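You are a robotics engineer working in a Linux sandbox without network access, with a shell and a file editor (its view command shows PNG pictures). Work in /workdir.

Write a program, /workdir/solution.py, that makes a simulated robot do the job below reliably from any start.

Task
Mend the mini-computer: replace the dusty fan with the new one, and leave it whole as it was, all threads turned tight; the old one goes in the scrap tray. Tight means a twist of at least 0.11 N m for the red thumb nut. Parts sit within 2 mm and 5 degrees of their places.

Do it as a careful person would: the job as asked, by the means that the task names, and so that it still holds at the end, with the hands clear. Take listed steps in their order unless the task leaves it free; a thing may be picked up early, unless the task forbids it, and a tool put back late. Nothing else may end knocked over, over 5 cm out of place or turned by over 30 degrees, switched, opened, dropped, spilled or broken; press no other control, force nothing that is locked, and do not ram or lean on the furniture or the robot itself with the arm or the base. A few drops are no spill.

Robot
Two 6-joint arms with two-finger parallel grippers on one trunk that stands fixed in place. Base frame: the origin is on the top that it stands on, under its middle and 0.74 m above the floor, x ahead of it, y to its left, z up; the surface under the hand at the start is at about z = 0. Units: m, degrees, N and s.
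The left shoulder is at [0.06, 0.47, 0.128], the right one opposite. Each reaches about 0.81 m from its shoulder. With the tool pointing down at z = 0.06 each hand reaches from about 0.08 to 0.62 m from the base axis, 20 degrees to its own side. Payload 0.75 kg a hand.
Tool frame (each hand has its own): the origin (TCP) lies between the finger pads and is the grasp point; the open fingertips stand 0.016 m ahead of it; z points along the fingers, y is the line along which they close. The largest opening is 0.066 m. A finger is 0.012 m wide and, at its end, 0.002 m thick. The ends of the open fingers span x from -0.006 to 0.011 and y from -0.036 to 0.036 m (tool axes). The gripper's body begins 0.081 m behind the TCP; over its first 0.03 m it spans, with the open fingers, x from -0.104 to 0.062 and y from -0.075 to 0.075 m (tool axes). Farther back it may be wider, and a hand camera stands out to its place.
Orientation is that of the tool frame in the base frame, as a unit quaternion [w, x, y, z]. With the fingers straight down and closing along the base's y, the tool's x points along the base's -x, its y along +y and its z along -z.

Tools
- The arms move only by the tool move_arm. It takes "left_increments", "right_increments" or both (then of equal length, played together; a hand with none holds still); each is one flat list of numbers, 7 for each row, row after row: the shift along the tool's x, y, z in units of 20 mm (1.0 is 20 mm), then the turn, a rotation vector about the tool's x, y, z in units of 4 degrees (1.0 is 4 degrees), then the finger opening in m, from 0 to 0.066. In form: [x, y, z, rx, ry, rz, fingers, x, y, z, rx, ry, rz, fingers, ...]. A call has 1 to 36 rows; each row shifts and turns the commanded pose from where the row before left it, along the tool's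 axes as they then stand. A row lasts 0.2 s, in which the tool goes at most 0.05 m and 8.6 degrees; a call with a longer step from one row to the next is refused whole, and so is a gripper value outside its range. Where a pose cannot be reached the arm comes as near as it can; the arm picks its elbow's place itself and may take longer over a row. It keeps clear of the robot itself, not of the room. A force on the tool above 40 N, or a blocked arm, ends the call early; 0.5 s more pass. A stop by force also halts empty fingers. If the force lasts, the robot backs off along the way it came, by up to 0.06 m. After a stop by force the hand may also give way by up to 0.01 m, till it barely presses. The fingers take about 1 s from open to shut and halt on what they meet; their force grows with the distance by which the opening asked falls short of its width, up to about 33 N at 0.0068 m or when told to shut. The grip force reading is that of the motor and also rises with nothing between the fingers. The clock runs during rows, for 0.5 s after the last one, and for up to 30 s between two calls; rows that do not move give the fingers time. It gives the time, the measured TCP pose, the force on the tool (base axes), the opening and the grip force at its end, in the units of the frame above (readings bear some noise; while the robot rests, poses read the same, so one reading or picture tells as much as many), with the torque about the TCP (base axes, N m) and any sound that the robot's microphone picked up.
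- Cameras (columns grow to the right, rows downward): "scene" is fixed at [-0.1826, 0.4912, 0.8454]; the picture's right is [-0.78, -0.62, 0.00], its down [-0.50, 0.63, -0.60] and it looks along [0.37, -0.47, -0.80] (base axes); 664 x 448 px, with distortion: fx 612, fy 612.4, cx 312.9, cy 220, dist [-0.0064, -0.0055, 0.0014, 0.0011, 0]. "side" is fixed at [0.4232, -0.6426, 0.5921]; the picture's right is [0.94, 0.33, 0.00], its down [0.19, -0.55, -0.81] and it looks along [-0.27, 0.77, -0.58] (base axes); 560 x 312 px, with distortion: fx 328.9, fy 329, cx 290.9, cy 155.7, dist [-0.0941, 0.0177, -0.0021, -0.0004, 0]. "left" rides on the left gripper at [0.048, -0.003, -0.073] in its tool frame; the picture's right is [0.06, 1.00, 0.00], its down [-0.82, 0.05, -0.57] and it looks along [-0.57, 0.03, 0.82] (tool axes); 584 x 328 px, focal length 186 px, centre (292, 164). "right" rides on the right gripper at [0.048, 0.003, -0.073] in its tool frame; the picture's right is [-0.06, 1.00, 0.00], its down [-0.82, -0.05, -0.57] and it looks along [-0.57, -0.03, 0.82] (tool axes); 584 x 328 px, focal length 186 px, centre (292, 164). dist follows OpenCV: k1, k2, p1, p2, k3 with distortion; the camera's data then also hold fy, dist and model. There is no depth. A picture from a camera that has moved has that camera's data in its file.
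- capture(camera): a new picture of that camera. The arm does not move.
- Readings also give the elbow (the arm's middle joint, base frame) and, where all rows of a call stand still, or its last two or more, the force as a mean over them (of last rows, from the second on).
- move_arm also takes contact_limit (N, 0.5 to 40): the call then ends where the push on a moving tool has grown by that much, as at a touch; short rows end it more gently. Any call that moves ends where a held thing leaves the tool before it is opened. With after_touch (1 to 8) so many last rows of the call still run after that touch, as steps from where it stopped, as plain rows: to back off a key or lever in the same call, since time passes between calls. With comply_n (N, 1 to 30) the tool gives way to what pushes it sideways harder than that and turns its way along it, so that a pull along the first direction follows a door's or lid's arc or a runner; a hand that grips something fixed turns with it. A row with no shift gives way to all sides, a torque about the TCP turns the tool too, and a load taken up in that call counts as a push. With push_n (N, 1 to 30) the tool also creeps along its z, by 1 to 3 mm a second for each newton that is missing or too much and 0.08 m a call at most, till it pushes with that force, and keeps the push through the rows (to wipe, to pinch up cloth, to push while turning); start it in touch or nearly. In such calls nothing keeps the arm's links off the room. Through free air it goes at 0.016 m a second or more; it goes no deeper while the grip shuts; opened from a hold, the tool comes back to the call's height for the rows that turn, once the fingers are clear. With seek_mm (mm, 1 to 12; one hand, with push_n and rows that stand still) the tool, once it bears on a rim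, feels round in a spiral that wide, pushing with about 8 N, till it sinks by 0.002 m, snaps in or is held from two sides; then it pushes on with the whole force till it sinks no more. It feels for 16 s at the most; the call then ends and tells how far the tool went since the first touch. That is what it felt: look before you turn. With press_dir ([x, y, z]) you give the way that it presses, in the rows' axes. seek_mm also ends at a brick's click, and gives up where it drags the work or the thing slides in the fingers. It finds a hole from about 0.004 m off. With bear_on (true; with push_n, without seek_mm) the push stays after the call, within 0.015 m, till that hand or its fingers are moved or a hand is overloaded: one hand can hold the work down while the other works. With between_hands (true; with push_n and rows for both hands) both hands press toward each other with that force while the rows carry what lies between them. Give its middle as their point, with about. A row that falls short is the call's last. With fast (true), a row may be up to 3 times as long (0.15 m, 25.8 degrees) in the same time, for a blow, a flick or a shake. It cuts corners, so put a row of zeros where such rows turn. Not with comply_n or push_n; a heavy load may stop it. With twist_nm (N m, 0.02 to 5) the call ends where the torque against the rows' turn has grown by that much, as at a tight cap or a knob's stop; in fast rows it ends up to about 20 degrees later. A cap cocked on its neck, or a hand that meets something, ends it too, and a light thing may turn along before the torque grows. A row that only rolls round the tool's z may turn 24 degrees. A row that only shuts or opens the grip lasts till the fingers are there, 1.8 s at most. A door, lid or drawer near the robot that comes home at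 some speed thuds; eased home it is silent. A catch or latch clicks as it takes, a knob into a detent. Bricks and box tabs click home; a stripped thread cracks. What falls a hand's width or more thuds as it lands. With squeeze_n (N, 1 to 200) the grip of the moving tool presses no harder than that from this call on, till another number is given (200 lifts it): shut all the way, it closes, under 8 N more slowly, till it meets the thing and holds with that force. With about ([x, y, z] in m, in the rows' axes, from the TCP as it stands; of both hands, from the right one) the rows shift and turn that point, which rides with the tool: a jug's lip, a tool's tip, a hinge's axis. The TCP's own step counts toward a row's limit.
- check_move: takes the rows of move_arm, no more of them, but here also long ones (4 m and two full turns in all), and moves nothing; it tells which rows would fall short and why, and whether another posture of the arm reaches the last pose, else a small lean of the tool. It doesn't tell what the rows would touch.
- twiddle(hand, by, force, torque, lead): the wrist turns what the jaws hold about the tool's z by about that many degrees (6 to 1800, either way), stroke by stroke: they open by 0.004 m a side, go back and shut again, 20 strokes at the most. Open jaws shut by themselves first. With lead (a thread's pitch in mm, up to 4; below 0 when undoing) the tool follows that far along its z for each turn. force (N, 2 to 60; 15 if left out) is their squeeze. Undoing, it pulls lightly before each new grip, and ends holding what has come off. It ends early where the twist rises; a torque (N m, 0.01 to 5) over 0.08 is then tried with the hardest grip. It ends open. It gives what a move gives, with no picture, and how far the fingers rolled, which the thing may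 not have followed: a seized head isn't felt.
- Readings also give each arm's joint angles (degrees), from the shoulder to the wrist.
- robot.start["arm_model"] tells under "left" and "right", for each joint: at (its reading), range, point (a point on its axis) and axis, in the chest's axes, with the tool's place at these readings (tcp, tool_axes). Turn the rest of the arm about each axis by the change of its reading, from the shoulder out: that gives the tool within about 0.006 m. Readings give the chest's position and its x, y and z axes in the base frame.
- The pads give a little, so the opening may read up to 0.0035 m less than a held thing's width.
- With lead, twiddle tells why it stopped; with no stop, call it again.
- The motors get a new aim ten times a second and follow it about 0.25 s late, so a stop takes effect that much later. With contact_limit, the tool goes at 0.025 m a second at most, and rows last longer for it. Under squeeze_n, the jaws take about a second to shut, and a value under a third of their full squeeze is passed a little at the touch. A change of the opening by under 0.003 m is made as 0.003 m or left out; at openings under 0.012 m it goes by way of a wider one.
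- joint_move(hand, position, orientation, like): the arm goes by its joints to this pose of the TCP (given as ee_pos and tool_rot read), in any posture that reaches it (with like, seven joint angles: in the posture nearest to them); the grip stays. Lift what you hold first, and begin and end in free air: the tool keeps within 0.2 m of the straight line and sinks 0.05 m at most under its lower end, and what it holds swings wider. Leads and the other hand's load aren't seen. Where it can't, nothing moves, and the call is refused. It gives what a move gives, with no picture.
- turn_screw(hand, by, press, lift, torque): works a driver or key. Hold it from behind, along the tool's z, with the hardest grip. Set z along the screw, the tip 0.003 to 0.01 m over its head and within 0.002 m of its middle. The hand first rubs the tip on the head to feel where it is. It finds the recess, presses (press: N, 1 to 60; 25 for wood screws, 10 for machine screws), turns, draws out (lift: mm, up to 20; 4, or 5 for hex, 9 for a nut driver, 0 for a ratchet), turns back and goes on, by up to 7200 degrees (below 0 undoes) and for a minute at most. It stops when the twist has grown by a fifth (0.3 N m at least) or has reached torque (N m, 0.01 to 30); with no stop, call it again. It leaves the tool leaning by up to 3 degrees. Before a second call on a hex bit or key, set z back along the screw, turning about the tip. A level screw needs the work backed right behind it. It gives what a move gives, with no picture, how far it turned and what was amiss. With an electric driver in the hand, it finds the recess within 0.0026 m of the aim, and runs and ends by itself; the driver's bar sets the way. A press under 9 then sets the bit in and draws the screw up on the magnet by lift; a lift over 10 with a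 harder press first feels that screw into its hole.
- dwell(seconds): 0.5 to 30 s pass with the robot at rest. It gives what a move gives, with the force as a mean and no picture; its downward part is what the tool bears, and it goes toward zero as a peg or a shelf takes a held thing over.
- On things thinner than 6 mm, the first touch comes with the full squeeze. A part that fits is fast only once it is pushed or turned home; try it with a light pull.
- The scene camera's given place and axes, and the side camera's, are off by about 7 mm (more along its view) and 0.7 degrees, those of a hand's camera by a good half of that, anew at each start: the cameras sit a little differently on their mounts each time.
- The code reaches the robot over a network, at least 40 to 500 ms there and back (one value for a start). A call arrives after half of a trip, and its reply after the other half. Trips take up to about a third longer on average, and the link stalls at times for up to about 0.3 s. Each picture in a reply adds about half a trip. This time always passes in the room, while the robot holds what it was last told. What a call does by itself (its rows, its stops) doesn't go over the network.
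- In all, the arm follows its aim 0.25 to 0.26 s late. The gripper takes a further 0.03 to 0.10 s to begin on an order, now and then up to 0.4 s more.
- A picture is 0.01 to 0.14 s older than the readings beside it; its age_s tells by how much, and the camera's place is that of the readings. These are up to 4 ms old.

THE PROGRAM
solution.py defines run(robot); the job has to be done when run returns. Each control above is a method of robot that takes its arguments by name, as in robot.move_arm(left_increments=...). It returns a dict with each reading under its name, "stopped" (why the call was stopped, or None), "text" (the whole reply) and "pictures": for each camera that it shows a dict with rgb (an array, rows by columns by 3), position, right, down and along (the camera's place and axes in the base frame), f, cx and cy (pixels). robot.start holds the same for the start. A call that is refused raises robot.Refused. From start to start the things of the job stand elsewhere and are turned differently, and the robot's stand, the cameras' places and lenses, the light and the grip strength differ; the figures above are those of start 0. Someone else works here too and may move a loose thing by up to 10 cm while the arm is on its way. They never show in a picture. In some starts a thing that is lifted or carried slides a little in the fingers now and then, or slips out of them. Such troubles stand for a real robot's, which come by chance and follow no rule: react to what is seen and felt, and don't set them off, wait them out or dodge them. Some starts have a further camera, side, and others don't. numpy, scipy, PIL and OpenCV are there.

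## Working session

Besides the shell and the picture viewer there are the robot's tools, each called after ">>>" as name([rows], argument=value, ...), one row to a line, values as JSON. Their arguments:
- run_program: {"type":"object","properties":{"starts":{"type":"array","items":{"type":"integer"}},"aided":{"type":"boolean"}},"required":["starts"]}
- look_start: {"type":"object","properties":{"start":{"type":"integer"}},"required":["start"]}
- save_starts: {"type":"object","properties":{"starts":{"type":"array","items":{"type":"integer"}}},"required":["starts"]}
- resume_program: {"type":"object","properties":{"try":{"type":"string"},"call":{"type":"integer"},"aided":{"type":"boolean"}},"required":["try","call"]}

Start 0 reads:
t: 0.0
left_ee_pos: [0.3573, 0.218, 0.2174]
left_tool_rot: [-0.003, 0.0, 1.0, 0.004]
left_contact_force: [0.3, 0.2, 0.4]
left_moment: [-0.02, 0.03, -0.03]
left_finger_gap: 0.0659
left_finger_force: 0.0
left_joint angles: [40.3, 6.3, 0.0, 84.2, 0.0, 90.2, 40.2]
left_elbow: [0.1301, 0.41, 0.42]
right_ee_pos: [0.2801, -0.0752, 0.269]
right_tool_rot: [-0.004, 0.0, 1.0, -0.006]
right_contact_force: [-0.4, -0.1, 0.6]
right_moment: [-0.04, 0.01, -0.01]
right_finger_gap: 0.0659
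right_finger_force: 0.1
right_joint angles: [60.8, 22.0, 0.0, 51.6, 0.1, 107.2, 60.8]
right_elbow: [0.1419, -0.324, 0.384]
chest position: [0.0, -0.0002, 0.1278]
chest axes: [[1.0, -0.0002, 0.0], [0.0002, 1.0, 0.0], [0.0, 0.0, 1.0]]
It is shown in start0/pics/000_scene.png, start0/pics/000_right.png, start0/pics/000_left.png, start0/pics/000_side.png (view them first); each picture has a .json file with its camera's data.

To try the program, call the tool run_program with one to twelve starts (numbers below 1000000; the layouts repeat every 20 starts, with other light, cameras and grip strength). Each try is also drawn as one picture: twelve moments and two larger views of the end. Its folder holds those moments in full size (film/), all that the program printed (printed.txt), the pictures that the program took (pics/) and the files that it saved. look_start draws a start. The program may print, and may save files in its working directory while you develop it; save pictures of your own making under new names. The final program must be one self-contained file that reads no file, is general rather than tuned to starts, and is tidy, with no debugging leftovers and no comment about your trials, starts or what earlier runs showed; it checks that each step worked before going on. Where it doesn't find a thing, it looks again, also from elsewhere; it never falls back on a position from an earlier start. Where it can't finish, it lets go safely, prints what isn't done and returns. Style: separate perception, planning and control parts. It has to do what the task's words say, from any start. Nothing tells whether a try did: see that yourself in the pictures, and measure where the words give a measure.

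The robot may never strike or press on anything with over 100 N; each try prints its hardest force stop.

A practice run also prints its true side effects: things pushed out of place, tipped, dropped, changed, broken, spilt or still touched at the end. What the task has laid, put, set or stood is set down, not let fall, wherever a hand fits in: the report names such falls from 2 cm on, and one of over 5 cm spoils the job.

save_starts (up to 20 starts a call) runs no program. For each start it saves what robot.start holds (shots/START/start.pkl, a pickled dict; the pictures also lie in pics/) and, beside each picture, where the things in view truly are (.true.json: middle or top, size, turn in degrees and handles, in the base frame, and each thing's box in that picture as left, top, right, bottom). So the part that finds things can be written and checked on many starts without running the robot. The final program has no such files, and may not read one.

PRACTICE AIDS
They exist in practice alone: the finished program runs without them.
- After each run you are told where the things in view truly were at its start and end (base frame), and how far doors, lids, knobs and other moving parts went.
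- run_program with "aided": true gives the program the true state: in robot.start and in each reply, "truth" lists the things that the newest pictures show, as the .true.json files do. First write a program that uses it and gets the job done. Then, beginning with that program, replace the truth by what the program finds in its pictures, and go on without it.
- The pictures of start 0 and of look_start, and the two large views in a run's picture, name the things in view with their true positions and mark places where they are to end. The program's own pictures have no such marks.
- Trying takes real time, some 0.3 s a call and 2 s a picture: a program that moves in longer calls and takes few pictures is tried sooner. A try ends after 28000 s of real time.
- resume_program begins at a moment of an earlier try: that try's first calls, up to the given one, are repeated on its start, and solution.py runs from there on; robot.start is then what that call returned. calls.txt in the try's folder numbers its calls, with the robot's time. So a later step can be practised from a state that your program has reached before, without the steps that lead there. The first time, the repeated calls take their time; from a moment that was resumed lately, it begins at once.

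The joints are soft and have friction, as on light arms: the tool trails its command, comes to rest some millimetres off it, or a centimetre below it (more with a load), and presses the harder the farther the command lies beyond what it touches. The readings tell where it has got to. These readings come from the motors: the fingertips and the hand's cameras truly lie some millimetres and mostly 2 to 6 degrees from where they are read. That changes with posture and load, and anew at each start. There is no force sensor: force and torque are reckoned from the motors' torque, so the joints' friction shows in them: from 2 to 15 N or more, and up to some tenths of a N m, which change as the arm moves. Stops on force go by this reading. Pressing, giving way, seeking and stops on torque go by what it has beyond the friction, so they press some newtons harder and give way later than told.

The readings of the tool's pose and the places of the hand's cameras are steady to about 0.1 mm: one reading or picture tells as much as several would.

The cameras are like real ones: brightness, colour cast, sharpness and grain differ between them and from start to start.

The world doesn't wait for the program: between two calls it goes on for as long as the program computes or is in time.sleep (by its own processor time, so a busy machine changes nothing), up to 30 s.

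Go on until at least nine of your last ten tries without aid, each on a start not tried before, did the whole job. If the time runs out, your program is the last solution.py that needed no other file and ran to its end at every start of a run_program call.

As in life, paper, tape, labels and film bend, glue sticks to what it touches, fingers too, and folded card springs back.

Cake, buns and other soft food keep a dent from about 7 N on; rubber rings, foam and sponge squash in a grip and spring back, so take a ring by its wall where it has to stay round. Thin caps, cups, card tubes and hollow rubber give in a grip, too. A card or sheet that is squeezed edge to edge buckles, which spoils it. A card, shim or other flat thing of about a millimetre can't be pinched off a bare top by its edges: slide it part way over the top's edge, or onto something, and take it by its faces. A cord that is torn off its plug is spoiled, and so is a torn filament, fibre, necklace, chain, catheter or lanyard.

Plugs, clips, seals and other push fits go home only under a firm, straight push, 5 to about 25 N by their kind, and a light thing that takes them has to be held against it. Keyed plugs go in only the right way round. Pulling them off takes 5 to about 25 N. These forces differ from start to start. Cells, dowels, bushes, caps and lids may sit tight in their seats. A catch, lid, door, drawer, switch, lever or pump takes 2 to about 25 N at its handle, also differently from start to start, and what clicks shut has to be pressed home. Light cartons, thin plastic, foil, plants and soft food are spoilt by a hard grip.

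```bash
cd /workdir; ls -laR . | head -50; cat start0/pics/*.json; nproc; free -g; python3 -V; python3 -c "import cv2, scipy, numpy; print(cv2.__version__, scipy.__version__, numpy.__version__)"; pip list 2>/dev/null
```

```text
.:
total 16
drwxr-xr-x  4 agent agent 4096 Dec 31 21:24 .
drwxr-xr-x 22 root  root  4096 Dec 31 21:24 ..
drwxr-xr-x  2 agent agent 4096 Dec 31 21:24 pics
drwxr-xr-x  3 agent agent 4096 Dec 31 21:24 start0

./pics:
total 8
drwxr-xr-x 2 agent agent 4096 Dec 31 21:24 .
drwxr-xr-x 4 agent agent 4096 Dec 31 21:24 ..

./start0:
total 12
drwxr-xr-x 3 agent agent 4096 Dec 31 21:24 .
drwxr-xr-x 4 agent agent 4096 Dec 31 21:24 ..
drwxr-xr-x 2 agent agent 4096 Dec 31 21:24 pics

./start0/pics:
total 1128
drwxr-xr-x 2 agent agent   4096 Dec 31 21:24 .
drwxr-xr-x 3 agent agent   4096 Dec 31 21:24 ..
-rw-r--r-- 1 agent agent    196 Jan  1  1970 000_left.json
-rw-r--r-- 1 agent agent 220357 Jan  1  1970 000_left.png
-rw-r--r-- 1 agent agent    201 Jan  1  1970 000_right.json
-rw-r--r-- 1 agent agent 251635 Jan  1  1970 000_right.png
-rw-r--r-- 1 agent agent    276 Jan  1  1970 000_scene.json
-rw-r--r-- 1 agent agent 420409 Jan  1  1970 000_scene.png
-rw-r--r-- 1 agent agent    277 Jan  1  1970 000_side.json
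-rw-r--r-- 1 agent agent 230114 Jan  1  1970 000_side.png
{"position": [0.3104, 0.215, 0.2916], "right": [-0.0599, 0.9982, 0.0083], "down": [0.8208, 0.0445, 0.5694], "along": [0.568, 0.0409, -0.8221], "f": 186.2, "cx": 292.0, "cy": 164.0, "age_s": 0.072}{"position": [0.2335, -0.0716, 0.3425], "right": [0.0595, 0.9981, -0.0129], "down": [0.8206, -0.0415, 0.5699], "along": [0.5683, -0.0445, -0.8216], "f": 186.2, "cx": 292.0, "cy": 164.0, "age_s": 0.073}{"position": [-0.1826, 0.4912, 0.8454], "right": [-0.7814, -0.624, 0.0], "down": [-0.5003, 0.6265, -0.5977], "along": [0.373, -0.467, -0.8017], "f": 612.0, "cx": 312.9, "cy": 220.0, "fy": 612.4, "dist": [-0.0064, -0.0055, 0.0014, 0.0011, 0], "model": "radial", "age_s": 0.099}{"position": [0.4232, -0.6426, 0.5921], "right": [0.9447, 0.3279, 0.0], "down": [0.1913, -0.5513, -0.8121], "along": [-0.2663, 0.7672, -0.5836], "f": 328.9, "cx": 290.9, "cy": 155.7, "fy": 329.0, "dist": [-0.0941, 0.0177, -0.0021, -0.0004, 0], "model": "radial", "age_s": 0.07}2
               total        used        free      shared  buff/cache   available
Mem:               3           0           3           0           0           3
Swap:              0           0           0
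Python 3.13.15
4.12.0 1.16.1 2.3.5
```

View /workdir/start0/pics/000_scene.png

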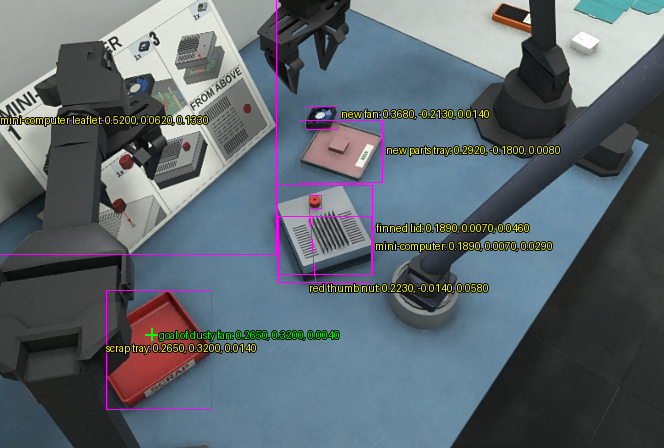

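View /workdir/start0/pics/000_right.png

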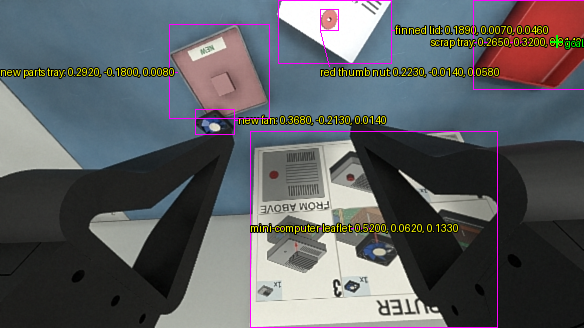

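View /workdir/start0/pics/000_left.png

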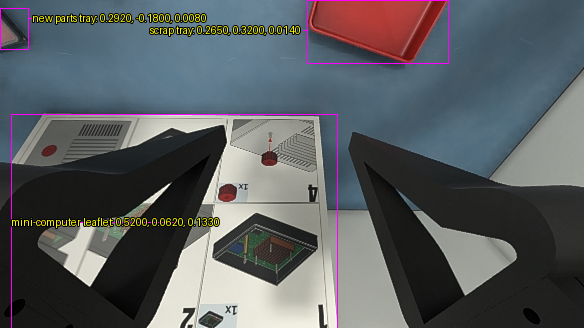

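View /workdir/start0/pics/000_side.png

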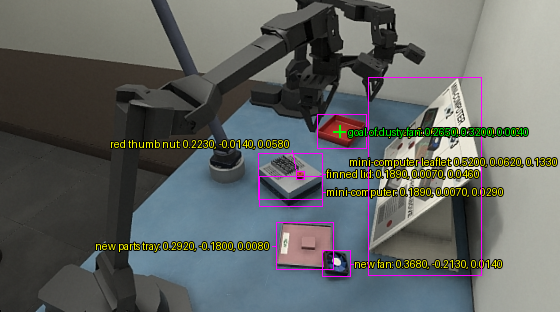

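>>> save_starts(starts=[0,1,2,3,4,5,6,7,8,9,10,11,12,13,14,15,16,17,18,19])

```text
shots/0: start.pkl, pics/000_scene.true.json, pics/000_right.true.json, pics/000_left.true.json, pics/000_side.true.json
shots/1: start.pkl, pics/000_scene.true.json, pics/000_right.true.json, pics/000_left.true.json, pics/000_side.true.json
shots/2: start.pkl, pics/000_scene.true.json, pics/000_right.true.json, pics/000_left.true.json, pics/000_side.true.json
shots/3: start.pkl, pics/000_scene.true.json, pics/000_right.true.json, pics/000_left.true.json, pics/000_side.true.json
shots/4: start.pkl, pics/000_scene.true.json, pics/000_right.true.json, pics/000_left.true.json, pics/000_side.true.json
shots/5: start.pkl, pics/000_scene.true.json, pics/000_right.true.json, pics/000_left.true.json, pics/000_side.true.json
shots/6: start.pkl, pics/000_scene.true.json, pics/000_right.true.json, pics/000_left.true.json, pics/000_side.true.json
shots/7: start.pkl, pics/000_scene.true.json, pics/000_right.true.json, pics/000_left.true.json, pics/000_side.true.json
shots/8: start.pkl, pics/000_scene.true.json, pics/000_right.true.json, pics/000_left.true.json, pics/000_side.true.json
shots/9: start.pkl, pics/000_scene.true.json, pics/000_right.true.json, pics/000_left.true.json, pics/000_side.true.json
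shots/10: start.pkl, pics/000_scene.true.json, pics/000_right.true.json, pics/000_left.true.json, pics/000_side.true.json
shots/11: start.pkl, pics/000_scene.true.json, pics/000_right.true.json, pics/000_left.true.json, pics/000_side.true.json
shots/12: start.pkl, pics/000_scene.true.json, pics/000_right.true.json, pics/000_left.true.json, pics/000_side.true.json
shots/13: start.pkl, pics/000_scene.true.json, pics/000_right.true.json, pics/000_left.true.json, pics/000_side.true.json
shots/14: start.pkl, pics/000_scene.true.json, pics/000_right.true.json, pics/000_left.true.json, pics/000_side.true.json
shots/15: start.pkl, pics/000_scene.true.json, pics/000_right.true.json, pics/000_left.true.json, pics/000_side.true.json
shots/16: start.pkl, pics/000_scene.true.json, pics/000_right.true.json, pics/000_left.true.json, pics/000_side.true.json
shots/17: start.pkl, pics/000_scene.true.json, pics/000_right.true.json, pics/000_left.true.json, pics/000_side.true.json
shots/18: start.pkl, pics/000_scene.true.json, pics/000_right.true.json, pics/000_left.true.json, pics/000_side.true.json
shots/19: start.pkl, pics/000_scene.true.json, pics/000_right.true.json, pics/000_left.true.json, pics/000_side.true.json
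```

```bash
cd /workdir; ls -R shots/0; for f in shots/0/pics/*.true.json; do echo $f; cat $f; echo; done; python3 -c "
import pickle
s=pickle.load(open('shots/0/start.pkl','rb'))
for k,v in s.items():
    if k=='pictures':
        for c,p in v.items(): print(c,{a:(b.shape if a=='rgb' else b) for a,b in p.items()})
    else: print(k,repr(v))
"
```

```text
shots/0:
pics
start.pkl

shots/0/pics:
000_left.json
000_left.png
000_left.true.json
000_right.json
000_right.png
000_right.true.json
000_scene.json
000_scene.png
000_scene.true.json
000_side.json
000_side.png
000_side.true.json
shots/0/pics/000_left.true.json
{"time_s": 0.0, "things": [{"name": "mini-computer", "centre": [0.189, 0.007, 0.029], "size": [0.13, 0.116, 0.058], "yaw": -31.0, "tilt": 0, "foot_top_z": [0.0, 0.058]}, {"name": "new fan", "centre": [0.368, -0.213, 0.014], "size": [0.05, 0.05, 0.012], "yaw": -68.0, "tilt": 18, "foot_top_z": [0.0, 0.029]}, {"name": "finned lid", "centre": [0.189, 0.007, 0.046], "size": [0.13, 0.116, 0.037], "yaw": -31.0, "tilt": 0, "foot_top_z": [0.027, 0.064]}, {"name": "red thumb nut", "centre": [0.223, -0.014, 0.058], "size": [0.02, 0.02, 0.016], "yaw": -31.0, "tilt": 0, "foot_top_z": [0.05, 0.066]}, {"name": "scrap", "top": [0.265, 0.32, 0.004], "size": [0.134, 0.114], "yaw": -103.0}, {"name": "scrap tray", "centre": [0.265, 0.32, 0.014], "size": [0.14, 0.12, 0.028], "yaw": -103.0, "tilt": 0, "foot_top_z": [0.0, 0.028], "box": [307, 0, 448, 63]}, {"name": "mini-computer leaflet", "centre": [0.52, 0.062, 0.133], "size": [0.42, 0.193, 0.265], "yaw": -89.0, "tilt": 0, "foot_top_z": [0.0, 0.265], "box": [11, 114, 337, 328]}, {"name": "new parts tray", "centre": [0.292, -0.18, 0.008], "size": [0.12, 0.12, 0.016], "yaw": -76.0, "tilt": 0, "foot_top_z": [0.0, 0.016], "box": [0, 8,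 28, 49]}]}
shots/0/pics/000_right.true.json
{"time_s": 0.0, "things": [{"name": "mini-computer", "centre": [0.189, 0.007, 0.029], "size": [0.13, 0.116, 0.058], "yaw": -31.0, "tilt": 0, "foot_top_z": [0.0, 0.058]}, {"name": "new fan", "centre": [0.368, -0.213, 0.014], "size": [0.05, 0.05, 0.012], "yaw": -68.0, "tilt": 18, "foot_top_z": [0.0, 0.029], "box": [195, 109, 234, 134]}, {"name": "finned lid", "centre": [0.189, 0.007, 0.046], "size": [0.13, 0.116, 0.037], "yaw": -31.0, "tilt": 0, "foot_top_z": [0.027, 0.064], "box": [278, 0, 391, 63]}, {"name": "red thumb nut", "centre": [0.223, -0.014, 0.058], "size": [0.02, 0.02, 0.016], "yaw": -31.0, "tilt": 0, "foot_top_z": [0.05, 0.066], "box": [320, 9, 338, 30]}, {"name": "scrap", "top": [0.265, 0.32, 0.004], "size": [0.134, 0.114], "yaw": -103.0}, {"name": "scrap tray", "centre": [0.265, 0.32, 0.014], "size": [0.14, 0.12, 0.028], "yaw": -103.0, "tilt": 0, "foot_top_z": [0.0, 0.028], "box": [473, 0, 584, 89]}, {"name": "mini-computer leaflet", "centre": [0.52, 0.062, 0.133], "size": [0.42, 0.193, 0.265], "yaw": -89.0, "tilt": 0, "foot_top_z": [0.0, 0.265], "box": [250, 131, 497, 327]}, {"name": "new parts tray", "centre": [0.292, -0.18, 0.008], "size": [0.12, 0.12, 0.016], "yaw": -76.0, "tilt": 0, "foot_top_z": [0.0, 0.016], "box": [169, 24, 269, 118]}]}
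shots/0/pics/000_scene.true.json
{"time_s": 0.0, "things": [{"name": "mini-computer", "centre": [0.189, 0.007, 0.029], "size": [0.13, 0.116, 0.058], "yaw": -31.0, "tilt": 0, "foot_top_z": [0.0, 0.058], "box": [278, 216, 371, 282]}, {"name": "new fan", "centre": [0.368, -0.213, 0.014], "size": [0.05, 0.05, 0.012], "yaw": -68.0, "tilt": 18, "foot_top_z": [0.0, 0.029], "box": [305, 106, 337, 129]}, {"name": "finned lid", "centre": [0.189, 0.007, 0.046], "size": [0.13, 0.116, 0.037], "yaw": -31.0, "tilt": 0, "foot_top_z": [0.027, 0.064], "box": [277, 185, 372, 274]}, {"name": "red thumb nut", "centre": [0.223, -0.014, 0.058], "size": [0.02, 0.02, 0.016], "yaw": -31.0, "tilt": 0, "foot_top_z": [0.05, 0.066], "box": [309, 195, 321, 208]}, {"name": "scrap", "top": [0.265, 0.32, 0.004], "size": [0.134, 0.114], "yaw": -103.0}, {"name": "scrap tray", "centre": [0.265, 0.32, 0.014], "size": [0.14, 0.12, 0.028], "yaw": -103.0, "tilt": 0, "foot_top_z": [0.0, 0.028], "box": [106, 290, 211, 409]}, {"name": "mini-computer leaflet", "centre": [0.52, 0.062, 0.133], "size": [0.42, 0.193, 0.265], "yaw": -89.0, "tilt": 0, "foot_top_z": [0.0, 0.265], "box": [-16, -17, 276, 254]}, {"name": "new parts tray", "centre": [0.292, -0.18, 0.008], "size": [0.12, 0.12, 0.016], "yaw": -76.0, "tilt": 0, "foot_top_z": [0.0, 0.016], "box": [299, 120, 382, 182]}]}
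shots/0/pics/000_side.true.json
{"time_s": 0.0, "things": [{"name": "mini-computer", "centre": [0.189, 0.007, 0.029], "size": [0.13, 0.116, 0.058], "yaw": -31.0, "tilt": 0, "foot_top_z": [0.0, 0.058], "box": [259, 176, 322, 206]}, {"name": "new fan", "centre": [0.368, -0.213, 0.014], "size": [0.05, 0.05, 0.012], "yaw": -68.0, "tilt": 18, "foot_top_z": [0.0, 0.029], "box": [322, 250, 350, 276]}, {"name": "finned lid", "centre": [0.189, 0.007, 0.046], "size": [0.13, 0.116, 0.037], "yaw": -31.0, "tilt": 0, "foot_top_z": [0.027, 0.064], "box": [258, 153, 322, 199]}, {"name": "red thumb nut", "centre": [0.223, -0.014, 0.058], "size": [0.02, 0.02, 0.016], "yaw": -31.0, "tilt": 0, "foot_top_z": [0.05, 0.066], "box": [296, 171, 304, 179]}, {"name": "scrap", "top": [0.265, 0.32, 0.004], "size": [0.134, 0.114], "yaw": -103.0}, {"name": "scrap tray", "centre": [0.265, 0.32, 0.014], "size": [0.14, 0.12, 0.028], "yaw": -103.0, "tilt": 0, "foot_top_z": [0.0, 0.028], "box": [317, 114, 366, 148]}, {"name": "mini-computer leaflet", "centre": [0.52, 0.062, 0.133], "size": [0.42, 0.193, 0.265], "yaw": -89.0, "tilt": 0, "foot_top_z": [0.0, 0.265], "box": [368, 77, 481, 275]}, {"name": "new parts tray", "centre": [0.292, -0.18, 0.008], "size": [0.12, 0.12, 0.016], "yaw": -76.0, "tilt": 0, "foot_top_z": [0.0, 0.016], "box": [276, 222, 333, 269]}]}
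stopped None
text 't: 0.0\nleft_ee_pos: [0.3573, 0.218, 0.2174]\nleft_tool_rot: [-0.003, 0.0, 1.0, 0.004]\nleft_contact_force: [0.3, 0.2, 0.4]\nleft_moment: [-0.02, 0.03, -0.03]\nleft_finger_gap: 0.0659\nleft_finger_force: 0.0\nleft_joint angles: [40.3, 6.3, 0.0, 84.2, 0.0, 90.2, 40.2]\nleft_elbow: [0.1301, 0.41, 0.42]\nright_ee_pos: [0.2801, -0.0752, 0.269]\nright_tool_rot: [-0.004, 0.0, 1.0, -0.006]\nright_contact_force: [-0.4, -0.1, 0.6]\nright_moment: [-0.04, 0.01, -0.01]\nright_finger_gap: 0.0659\nright_finger_force: 0.1\nright_joint angles: [60.8, 22.0, 0.0, 51.6, 0.1, 107.2, 60.8]\nright_elbow: [0.1419, -0.324, 0.384]\nchest position: [0.0, -0.0002, 0.1278]\nchest axes: [[1.0, -0.0002, 0.0], [0.0002, 1.0, 0.0], [0.0, 0.0, 1.0]]'
t 0.0
left_ee_pos [0.3573, 0.218, 0.2174]
left_tool_rot [-0.003, 0.0, 1.0, 0.004]
left_contact_force [0.3, 0.2, 0.4]
left_moment [-0.02, 0.03, -0.03]
left_finger_gap 0.0659
left_finger_force 0.0
left_joint angles [40.3, 6.3, 0.0, 84.2, 0.0, 90.2, 40.2]
left_elbow [0.1301, 0.41, 0.42]
right_ee_pos [0.2801, -0.0752, 0.269]
right_tool_rot [-0.004, 0.0, 1.0, -0.006]
right_contact_force [-0.4, -0.1, 0.6]
right_moment [-0.04, 0.01, -0.01]
right_finger_gap 0.0659
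right_finger_force 0.1
right_joint angles [60.8, 22.0, 0.0, 51.6, 0.1, 107.2, 60.8]
right_elbow [0.1419, -0.324, 0.384]
chest position [0.0, -0.0002, 0.1278]
chest axes [[1.0, -0.0002, 0.0], [0.0002, 1.0, 0.0], [0.0, 0.0, 1.0]]
scene {'position': array([-0.1826,  0.4912,  0.8454]), 'right': array([-0.7814, -0.624 ,  0.    ]), 'down': array([-0.5003,  0.6265, -0.5977]), 'along': array([ 0.373 , -0.467 , -0.8017]), 'f': 612.0, 'cx': 312.9, 'cy': 220.0, 'fy': 612.4, 'dist': array([-0.0064, -0.0055,  0.0014,  0.0011,  0.    ]), 'model': 'radial', 'age_s': 0.099, 'rgb': (448, 664, 3)}
right {'position': array([ 0.2335, -0.0716,  0.3425]), 'right': array([ 0.0595,  0.9981, -0.0129]), 'down': array([ 0.8206, -0.0415,  0.5699]), 'along': array([ 0.5683, -0.0445, -0.8216]), 'f': 186.2, 'cx': 292.0, 'cy': 164.0, 'age_s': 0.073, 'rgb': (328, 584, 3)}
left {'position': array([0.3104, 0.215 , 0.2916]), 'right': array([-0.0599,  0.9982,  0.0083]), 'down': array([0.8208, 0.0445, 0.5694]), 'along': array([ 0.568 ,  0.0409, -0.8221]), 'f': 186.2, 'cx': 292.0, 'cy': 164.0, 'age_s': 0.072, 'rgb': (328, 584, 3)}
side {'position': array([ 0.4232, -0.6426,  0.5921]), 'right': array([0.9447, 0.3279, 0.    ]), 'down': array([ 0.1913, -0.5513, -0.8121]), 'along': array([-0.2663,  0.7672, -0.5836]), 'f': 328.9, 'cx': 290.9, 'cy': 155.7, 'fy': 329.0, 'dist': array([-0.0941,  0.0177, -0.0021, -0.0004,  0.    ]), 'model': 'radial', 'age_s': 0.07, 'rgb': (312, 560, 3)}
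arm_model {'left': {'at': [40.31, 6.3, 0.01, 84.2, -0.05, 90.17, 40.24], 'range': [[-175.0, 175.0], [-104.0, 70.0], [0.0, 0.0], [2.0, 178.0], [-175.0, 175.0], [-105.0, 126.0], [-175.0, 175.0]], 'point': [[0.06, 0.47, -0.048], [0.06, 0.47, 0.0], [0.06, 0.47, 0.0], [0.1302, 0.4104, 0.2917], [0.2828, 0.281, 0.29], [0.359, 0.2164, 0.2891], [0.3581, 0.2172, 0.1844]], 'axis': [[0.0, 0.0, -1.0], [0.6469, 0.7626, 0.0], [0.0, 0.0, 0.0], [0.6469, 0.7626, 0.0], [-0.7626, 0.6468, 0.0086], [0.6469, 0.7626, 0.0008], [0.0084, -0.0082, 0.9999]], 'slides': [False, False, False, False, False, False, False], 'tcp': [0.3574, 0.218, 0.0894], 'tool_axes': [[-1.0, 0.0002, 0.0076], [0.0003, 1.0, 0.0082], [-0.0076, 0.0082, -0.9999]]}, 'right': {'at': [60.83, 21.96, 0.0, 51.63, 0.07, 107.23, 60.81], 'range': [[-175.0, 175.0], [-104.0, 70.0], [0.0, 0.0], [2.0, 178.0], [-175.0, 175.0], [-105.0, 126.0], [-175.0, 175.0]], 'point': [[0.06, -0.47, -0.048], [0.06, -0.47, 0.0], [0.06, -0.47, 0.0], [0.1416, -0.3238, 0.256], [0.2351, -0.1563, 0.3125], [0.2819, -0.0725, 0.3408], [0.281, -0.0738, 0.236]], 'axis': [[0.0, 0.0, 1.0], [-0.8732, 0.4874, 0.0], [0.0, 0.0, 0.0], [-0.8732, 0.4874, 0.0], [0.4675, 0.8376, 0.2825], [-0.8733, 0.4871, 0.0012], [-0.008, -0.0119, -0.9999]], 'slides': [False, False, False, False, False, False, False], 'tcp': [0.2803, -0.0749, 0.141], 'tool_axes': [[-1.0, 0.0001, 0.0072], [0.0, 0.9999, -0.0119], [-0.0072, -0.0119, -0.9999]]}}
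```

```bash
cd /workdir; python3 -c "
import json,pickle,glob
import numpy as np
for i in range(20):
    th={}
    for f in glob.glob(f'shots/{i}/pics/*.true.json'):
        for t in json.load(open(f))['things']: th[t['name']]=t
    s=pickle.load(open(f'shots/{i}/start.pkl','rb'))
    print(i, list(s['pictures']), s['left_ee_pos'], s['right_ee_pos'], s['chest position'], s['arm_model']['left']['point'][0])
    for n,t in th.items():
        print('    ',n, t.get('centre',t.get('top')), t['size'], t['yaw'], t.get('tilt'))
"
python3 -c "
import cv2,numpy as np
for k in range(2):
    ims=[]
    for i in range(10*k,10*k+10):
        im=cv2.imread(f'/workdir/shots/{i}/pics/000_scene.png'); im=cv2.resize(im,(664,448)); cv2.putText(im,str(i),(10,30),0,1,(0,255,255),2); ims.append(im)
    ims+= [ims[0]*0]*2
    cv2.imwrite(f'/workdir/pics/m{k}.png',np.vstack([np.hstack(ims[3*r:3*r+3]) for r in range(4)]))
"
```

```text
0 ['scene', 'right', 'left', 'side'] [0.3573, 0.218, 0.2174] [0.2801, -0.0752, 0.269] [0.0, -0.0002, 0.1278] [0.06, 0.47, -0.048]
     mini-computer [0.189, 0.007, 0.029] [0.13, 0.116, 0.058] -31.0 0
     new fan [0.368, -0.213, 0.014] [0.05, 0.05, 0.012] -68.0 18
     finned lid [0.189, 0.007, 0.046] [0.13, 0.116, 0.037] -31.0 0
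     red thumb nut [0.223, -0.014, 0.058] [0.02, 0.02, 0.016] -31.0 0
     scrap [0.265, 0.32, 0.004] [0.134, 0.114] -103.0 None
     scrap tray [0.265, 0.32, 0.014] [0.14, 0.12, 0.028] -103.0 0
     mini-computer leaflet [0.52, 0.062, 0.133] [0.42, 0.193, 0.265] -89.0 0
     new parts tray [0.292, -0.18, 0.008] [0.12, 0.12, 0.016] -76.0 0
1 ['scene', 'right', 'left', 'side'] [0.3414, 0.0941, 0.2164] [0.3202, -0.1505, 0.2176] [-0.0, -0.0001, 0.1281] [0.06, 0.47, -0.048]
     mini-computer [0.196, -0.032, 0.029] [0.13, 0.116, 0.058] -100.0 0
     new fan [0.25, -0.27, 0.012] [0.05, 0.05, 0.012] 97.0 14
     finned lid [0.196, -0.032, 0.046] [0.13, 0.116, 0.037] -100.0 0
     red thumb nut [0.189, -0.072, 0.058] [0.02, 0.02, 0.016] -100.0 0
     scrap [0.32, 0.33, 0.004] [0.134, 0.114] -77.0 None
     new parts tray [0.255, -0.195, 0.008] [0.12, 0.12, 0.016] -90.0 0
     mini-computer leaflet [0.511, 0.006, 0.133] [0.42, 0.193, 0.265] -91.0 0
     scrap tray [0.32, 0.33, 0.014] [0.14, 0.12, 0.028] -77.0 0
2 ['scene', 'right', 'left', 'side'] [0.3789, 0.4428, 0.2914] [0.3961, -0.4695, 0.2046] [-0.0, -0.0, 0.1281] [0.06, 0.47, -0.048]
     mini-computer [0.171, 0.123, 0.029] [0.13, 0.116, 0.058] -15.0 0
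     new fan [0.285, -0.268, 0.013] [0.05, 0.05, 0.012] -44.0 18
     finned lid [0.171, 0.123, 0.046] [0.13, 0.116, 0.037] -15.0 0
     red thumb nut [0.209, 0.113, 0.058] [0.02, 0.02, 0.016] -15.0 0
     scrap [0.251, 0.344, 0.004] [0.134, 0.114] -116.0 None
     scrap tray [0.251, 0.344, 0.014] [0.14, 0.12, 0.028] -116.0 0
     new parts tray [0.36, -0.211, 0.008] [0.12, 0.12, 0.016] -97.0 0
     mended phone [0.218, -0.75, 0.008] [0.057, 0.12, 0.016] -84.0 0
     mini-computer leaflet [0.514, 0.124, 0.133] [0.42, 0.193, 0.265] -93.0 0
3 ['scene', 'right', 'left', 'side'] [0.2952, 0.2973, 0.3249] [0.2898, -0.0113, 0.2151] [0.0, 0.0001, 0.1279] [0.06, 0.47, -0.048]
     mini-computer [0.133, 0.079, 0.029] [0.13, 0.116, 0.058] -93.0 0
     new fan [0.29, -0.259, 0.015] [0.05, 0.05, 0.012] 89.0 7
     finned lid [0.133, 0.079, 0.046] [0.13, 0.116, 0.037] -93.0 0
     red thumb nut [0.131, 0.039, 0.058] [0.02, 0.02, 0.016] -93.0 0
     scrap [0.197, 0.283, 0.004] [0.134, 0.114] -90.0 None
     mini-computer leaflet [0.425, 0.005, 0.133] [0.42, 0.193, 0.265] -90.0 0
     new parts tray [0.244, -0.23, 0.008] [0.12, 0.12, 0.016] -96.0 0
     scrap tray [0.197, 0.283, 0.014] [0.14, 0.12, 0.028] -90.0 0
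4 ['scene', 'right', 'left', 'side'] [0.37, 0.1953, 0.2178] [0.3481, -0.0642, 0.2157] [-0.0, -0.0001, 0.128] [0.06, 0.47, -0.048]
     mini-computer [0.157, 0.041, 0.029] [0.13, 0.116, 0.058] -74.0 0
     new fan [0.195, -0.263, 0.014] [0.05, 0.05, 0.012] 38.0 19
     finned lid [0.157, 0.041, 0.046] [0.13, 0.116, 0.037] -74.0 0
     red thumb nut [0.168, 0.003, 0.058] [0.02, 0.02, 0.016] -74.0 0
     scrap [0.268, 0.29, 0.004] [0.134, 0.114] -92.0 None
     mini-computer leaflet [0.465, 0.049, 0.133] [0.42, 0.193, 0.265] -86.0 0
     scrap tray [0.268, 0.29, 0.014] [0.14, 0.12, 0.028] -92.0 0
     new parts tray [0.244, -0.184, 0.008] [0.12, 0.12, 0.016] -77.0 0
5 ['scene', 'right', 'left', 'side'] [0.3436, 0.0881, 0.2157] [0.2886, -0.2048, 0.2896] [0.0001, 0.0002, 0.128] [0.06, 0.47, -0.048]
     mini-computer [0.19, -0.066, 0.029] [0.13, 0.116, 0.058] -50.0 0
     new fan [0.365, -0.25, 0.014] [0.05, 0.05, 0.012] 122.0 5
     finned lid [0.19, -0.066, 0.046] [0.13, 0.116, 0.037] -50.0 0
     red thumb nut [0.216, -0.096, 0.058] [0.02, 0.02, 0.016] -50.0 0
     scrap [0.374, 0.223, 0.004] [0.134, 0.114] -96.0 None
     scrap tray [0.374, 0.223, 0.014] [0.14, 0.12, 0.028] -96.0 0
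     mini-computer leaflet [0.563, 0.124, 0.133] [0.42, 0.193, 0.265] -87.0 0
     new parts tray [0.399, -0.236, 0.008] [0.12, 0.12, 0.016] -66.0 0
6 ['scene', 'right', 'left', 'side'] [0.3321, 0.1237, 0.2163] [0.3423, -0.241, 0.2188] [0.0001, 0.0001, 0.1281] [0.06, 0.47, -0.048]
     mini-computer [0.156, -0.037, 0.029] [0.13, 0.116, 0.058] -55.0 0
     new fan [0.305, -0.32, 0.016] [0.05, 0.05, 0.012] 66.0 0
     finned lid [0.156, -0.037, 0.046] [0.13, 0.116, 0.037] -55.0 0
     red thumb nut [0.178, -0.07, 0.058] [0.02, 0.02, 0.016] -55.0 0
     scrap [0.352, 0.31, 0.004] [0.134, 0.114] -96.0 None
     new parts tray [0.354, -0.268, 0.008] [0.12, 0.12, 0.016] -88.0 0
     scrap tray [0.352, 0.31, 0.014] [0.14, 0.12, 0.028] -96.0 0
     mini-computer leaflet [0.544, -0.036, 0.133] [0.42, 0.193, 0.265] -89.0 0
7 ['scene', 'right', 'left', 'side'] [0.3538, 0.2237, 0.2173] [0.2738, -0.0954, 0.2718] [-0.0002, 0.0001, 0.128] [0.06, 0.47, -0.048]
     mini-computer [0.203, 0.014, 0.029] [0.13, 0.116, 0.058] 62.0 0
     new fan [0.093, 0.287, 0.013] [0.05, 0.05, 0.012] 104.0 12
     finned lid [0.203, 0.014, 0.046] [0.13, 0.116, 0.037] 62.0 0
     red thumb nut [0.222, 0.049, 0.058] [0.02, 0.02, 0.016] 62.0 0
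     scrap [0.04, -0.24, 0.004] [0.134, 0.114] 116.0 None
     scrap tray [0.04, -0.24, 0.014] [0.14, 0.12, 0.028] 116.0 0
     new parts tray [0.017, 0.291, 0.008] [0.12, 0.12, 0.016] 78.0 0
8 ['scene', 'right', 'left', 'side'] [0.3211, 0.1501, 0.2169] [0.3045, -0.1812, 0.2692] [0.0, 0.0, 0.128] [0.06, 0.47, -0.048]
     mini-computer [0.338, -0.018, 0.029] [0.13, 0.116, 0.058] -98.0 0
     new fan [0.37, -0.308, 0.019] [0.05, 0.05, 0.012] 130.0 7
     finned lid [0.338, -0.018, 0.046] [0.13, 0.116, 0.037] -98.0 0
     red thumb nut [0.332, -0.058, 0.058] [0.02, 0.02, 0.016] -98.0 0
     scrap [0.337, 0.298, 0.004] [0.134, 0.114] -96.0 None
     scrap tray [0.337, 0.298, 0.014] [0.14, 0.12, 0.028] -96.0 0
     new parts tray [0.339, -0.27, 0.008] [0.12, 0.12, 0.016] -102.0 0
     mini-computer leaflet [0.559, -0.021, 0.133] [0.42, 0.193, 0.265] -89.0 0
9 ['scene', 'right', 'left', 'side'] [0.3065, 0.1783, 0.2908] [0.3305, -0.1268, 0.2169] [-0.0, 0.0001, 0.1282] [0.06, 0.47, -0.048]
     mini-computer [0.366, 0.042, 0.029] [0.13, 0.116, 0.058] -107.0 0
     new fan [0.38, -0.293, 0.019] [0.05, 0.05, 0.012] 75.0 8
     finned lid [0.366, 0.042, 0.046] [0.13, 0.116, 0.037] -107.0 0
     red thumb nut [0.355, 0.004, 0.058] [0.02, 0.02, 0.016] -107.0 0
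     scrap [0.309, 0.262, 0.004] [0.134, 0.114] -88.0 None
     new parts tray [0.335, -0.282, 0.008] [0.12, 0.12, 0.016] -65.0 0
     mini-computer leaflet [0.558, -0.016, 0.133] [0.42, 0.193, 0.265] -90.0 0
     scrap tray [0.309, 0.262, 0.014] [0.14, 0.12, 0.028] -88.0 0
10 ['scene', 'right', 'left', 'side'] [0.3254, 0.344, 0.2387] [0.2897, -0.0029, 0.2153] [-0.0002, 0.0001, 0.128] [0.06, 0.47, -0.048]
     mini-computer [0.197, 0.087, 0.029] [0.13, 0.116, 0.058] -89.0 0
     new fan [0.252, -0.2, 0.012] [0.05, 0.05, 0.012] 79.0 14
     finned lid [0.197, 0.087, 0.046] [0.13, 0.116, 0.037] -89.0 0
     red thumb nut [0.197, 0.047, 0.058] [0.02, 0.02, 0.016] -89.0 0
     scrap [0.236, 0.279, 0.004] [0.134, 0.114] -67.0 None
     mini-computer leaflet [0.472, -0.025, 0.133] [0.42, 0.193, 0.265] -93.0 0
     scrap tray [0.236, 0.279, 0.014] [0.14, 0.12, 0.028] -67.0 0
     new parts tray [0.266, -0.283, 0.008] [0.12, 0.12, 0.016] -101.0 0
11 ['scene', 'right', 'left', 'side'] [0.3599, 0.2143, 0.2173] [0.34, -0.0982, 0.2162] [-0.0, 0.0001, 0.1279] [0.06, 0.47, -0.048]
     mini-computer [0.341, 0.072, 0.029] [0.13, 0.116, 0.058] -78.0 0
     new fan [0.357, -0.305, 0.019] [0.05, 0.05, 0.012] 80.0 12
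     finned lid [0.341, 0.072, 0.046] [0.13, 0.116, 0.037] -78.0 0
     red thumb nut [0.349, 0.033, 0.058] [0.02, 0.02, 0.016] -78.0 0
     scrap [0.34, 0.277, 0.004] [0.134, 0.114] -85.0 None
     scrap tray [0.34, 0.277, 0.014] [0.14, 0.12, 0.028] -85.0 0
     mini-computer leaflet [0.569, -0.016, 0.133] [0.42, 0.193, 0.265] -93.0 0
     new parts tray [0.373, -0.275, 0.008] [0.12, 0.12, 0.016] -88.0 0
12 ['scene', 'right', 'left', 'side'] [0.3473, 0.0701, 0.2163] [0.301, -0.1871, 0.2646] [-0.0, 0.0001, 0.1279] [0.06, 0.47, -0.048]
     mini-computer [0.212, -0.065, 0.029] [0.13, 0.116, 0.058] -115.0 0
     new fan [0.312, -0.225, 0.019] [0.05, 0.05, 0.012] -108.0 8
     finned lid [0.212, -0.065, 0.046] [0.13, 0.116, 0.037] -115.0 0
     red thumb nut [0.195, -0.101, 0.058] [0.02, 0.02, 0.016] -115.0 0
     scrap [0.33, 0.245, 0.004] [0.134, 0.114] -83.0 None
     new parts tray [0.329, -0.255, 0.008] [0.12, 0.12, 0.016] -64.0 0
     scrap tray [0.33, 0.245, 0.014] [0.14, 0.12, 0.028] -83.0 0
     mini-computer leaflet [0.572, -0.064, 0.133] [0.42, 0.193, 0.265] -90.0 0
13 ['scene', 'right', 'left', 'side'] [0.3304, 0.1287, 0.2686] [0.3714, -0.1923, 0.2175] [0.0001, 0.0001, 0.128] [0.06, 0.47, -0.048]
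     mini-computer [0.226, 0.022, 0.029] [0.13, 0.116, 0.058] -83.0 0
     new fan [0.171, -0.312, 0.019] [0.05, 0.05, 0.012] 128.0 7
     finned lid [0.226, 0.022, 0.046] [0.13, 0.116, 0.037] -83.0 0
     red thumb nut [0.23, -0.018, 0.058] [0.02, 0.02, 0.016] -83.0 0
     scrap [0.169, 0.227, 0.004] [0.134, 0.114] -107.0 None
     mini-computer leaflet [0.422, 0.005, 0.133] [0.42, 0.193, 0.265] -88.0 0
     new parts tray [0.203, -0.306, 0.008] [0.12, 0.12, 0.016] -65.0 0
     scrap tray [0.169, 0.227, 0.014] [0.14, 0.12, 0.028] -107.0 0
14 ['scene', 'right', 'left', 'side'] [0.3536, 0.2713, 0.2708] [0.3517, -0.0451, 0.2153] [0.0, 0.0001, 0.1281] [0.06, 0.47, -0.048]
     mini-computer [0.213, 0.081, 0.029] [0.13, 0.116, 0.058] -150.0 0
     new fan [0.371, -0.234, 0.014] [0.05, 0.05, 0.012] -69.0 13
     finned lid [0.213, 0.081, 0.046] [0.13, 0.116, 0.037] -150.0 0
     red thumb nut [0.178, 0.061, 0.058] [0.02, 0.02, 0.016] -150.0 0
     scrap [0.304, 0.326, 0.004] [0.134, 0.114] -109.0 None
     mini-computer leaflet [0.518, 0.086, 0.133] [0.42, 0.193, 0.265] -93.0 0
     new parts tray [0.311, -0.191, 0.008] [0.12, 0.12, 0.016] -112.0 0
     scrap tray [0.304, 0.326, 0.014] [0.14, 0.12, 0.028] -109.0 0
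15 ['scene', 'right', 'left', 'side'] [0.3432, 0.0888, 0.2157] [0.3634, -0.2079, 0.2178] [0.0001, -0.0001, 0.1281] [0.06, 0.47, -0.048]
     mini-computer [0.25, -0.038, 0.029] [0.13, 0.116, 0.058] -87.0 0
     new fan [0.217, -0.267, 0.015] [0.05, 0.05, 0.012] -103.0 5
     finned lid [0.25, -0.038, 0.046] [0.13, 0.116, 0.037] -87.0 0
     red thumb nut [0.252, -0.078, 0.058] [0.02, 0.02, 0.016] -87.0 0
     scrap [0.252, 0.31, 0.004] [0.134, 0.114] -101.0 None
     mini-computer leaflet [0.449, 0.049, 0.133] [0.42, 0.193, 0.265] -90.0 0
     new parts tray [0.258, -0.264, 0.008] [0.12, 0.12, 0.016] -82.0 0
     scrap tray [0.252, 0.31, 0.014] [0.14, 0.12, 0.028] -101.0 0
16 ['scene', 'right', 'left', 'side'] [0.2801, 0.2176, 0.3059] [0.3494, -0.0575, 0.2163] [0.0, 0.0001, 0.128] [0.06, 0.47, -0.048]
     mini-computer [0.176, 0.037, 0.029] [0.13, 0.116, 0.058] -163.0 0
     new fan [0.267, -0.252, 0.014] [0.05, 0.05, 0.012] 10.0 19
     finned lid [0.176, 0.037, 0.046] [0.13, 0.116, 0.037] -163.0 0
     red thumb nut [0.138, 0.025, 0.058] [0.02, 0.02, 0.016] -163.0 0
     scrap [0.295, 0.319, 0.004] [0.134, 0.114] -95.0 None
     mini-computer leaflet [0.512, 0.014, 0.133] [0.42, 0.193, 0.265] -89.0 0
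     new parts tray [0.33, -0.181, 0.008] [0.12, 0.12, 0.016] -87.0 0
     scrap tray [0.295, 0.319, 0.014] [0.14, 0.12, 0.028] -95.0 0
17 ['scene', 'right', 'left', 'side'] [0.3641, 0.2063, 0.218] [0.3395, -0.1006, 0.2163] [0.0001, -0.0001, 0.128] [0.06, 0.47, -0.048]
     mini-computer [0.189, 0.041, 0.029] [0.13, 0.116, 0.058] -143.0 0
     new fan [0.356, -0.316, 0.016] [0.05, 0.05, 0.012] -156.0 0
     finned lid [0.189, 0.041, 0.046] [0.13, 0.116, 0.037] -143.0 0
     red thumb nut [0.157, 0.017, 0.058] [0.02, 0.02, 0.016] -143.0 0
     scrap [0.341, 0.287, 0.004] [0.134, 0.114] -74.0 None
     mini-computer leaflet [0.523, -0.074, 0.133] [0.42, 0.193, 0.265] -92.0 0
     scrap tray [0.341, 0.287, 0.014] [0.14, 0.12, 0.028] -74.0 0
     new parts tray [0.305, -0.269, 0.008] [0.12, 0.12, 0.016] -85.0 0
18 ['scene', 'right', 'left', 'side'] [0.3761, 0.1831, 0.217] [0.3302, -0.1284, 0.2488] [-0.0001, -0.0, 0.1281] [0.06, 0.47, -0.048]
     mini-computer [0.155, 0.007, 0.029] [0.13, 0.116, 0.058] -80.0 0
     new fan [0.263, -0.26, 0.016] [0.05, 0.05, 0.012] -42.0 0
     finned lid [0.155, 0.007, 0.046] [0.13, 0.116, 0.037] -80.0 0
     red thumb nut [0.162, -0.032, 0.058] [0.02, 0.02, 0.016] -80.0 0
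     scrap [0.287, 0.295, 0.004] [0.134, 0.114] -122.0 None
     scrap tray [0.287, 0.295, 0.014] [0.14, 0.12, 0.028] -122.0 0
     new parts tray [0.304, -0.216, 0.008] [0.12, 0.12, 0.016] -95.0 0
     mini-computer leaflet [0.518, -0.036, 0.133] [0.42, 0.193, 0.265] -90.0 0
19 ['scene', 'right', 'left', 'side'] [0.274, 0.0965, 0.2783] [0.3312, -0.126, 0.2606] [0.0, -0.0, 0.1278] [0.06, 0.47, -0.048]
     mini-computer [0.241, -0.045, 0.029] [0.13, 0.116, 0.058] -71.0 0
     new fan [0.368, -0.152, 0.013] [0.05, 0.05, 0.012] -158.0 13
     finned lid [0.241, -0.045, 0.046] [0.13, 0.116, 0.037] -71.0 0
     red thumb nut [0.255, -0.083, 0.058] [0.02, 0.02, 0.016] -71.0 0
     scrap [0.258, 0.323, 0.004] [0.134, 0.114] -76.0 None
     new parts tray [0.321, -0.225, 0.008] [0.12, 0.12, 0.016] -89.0 0
     mini-computer leaflet [0.529, -0.003, 0.133] [0.42, 0.193, 0.265] -89.0 0
     scrap tray [0.258, 0.323, 0.014] [0.14, 0.12, 0.028] -76.0 0
```

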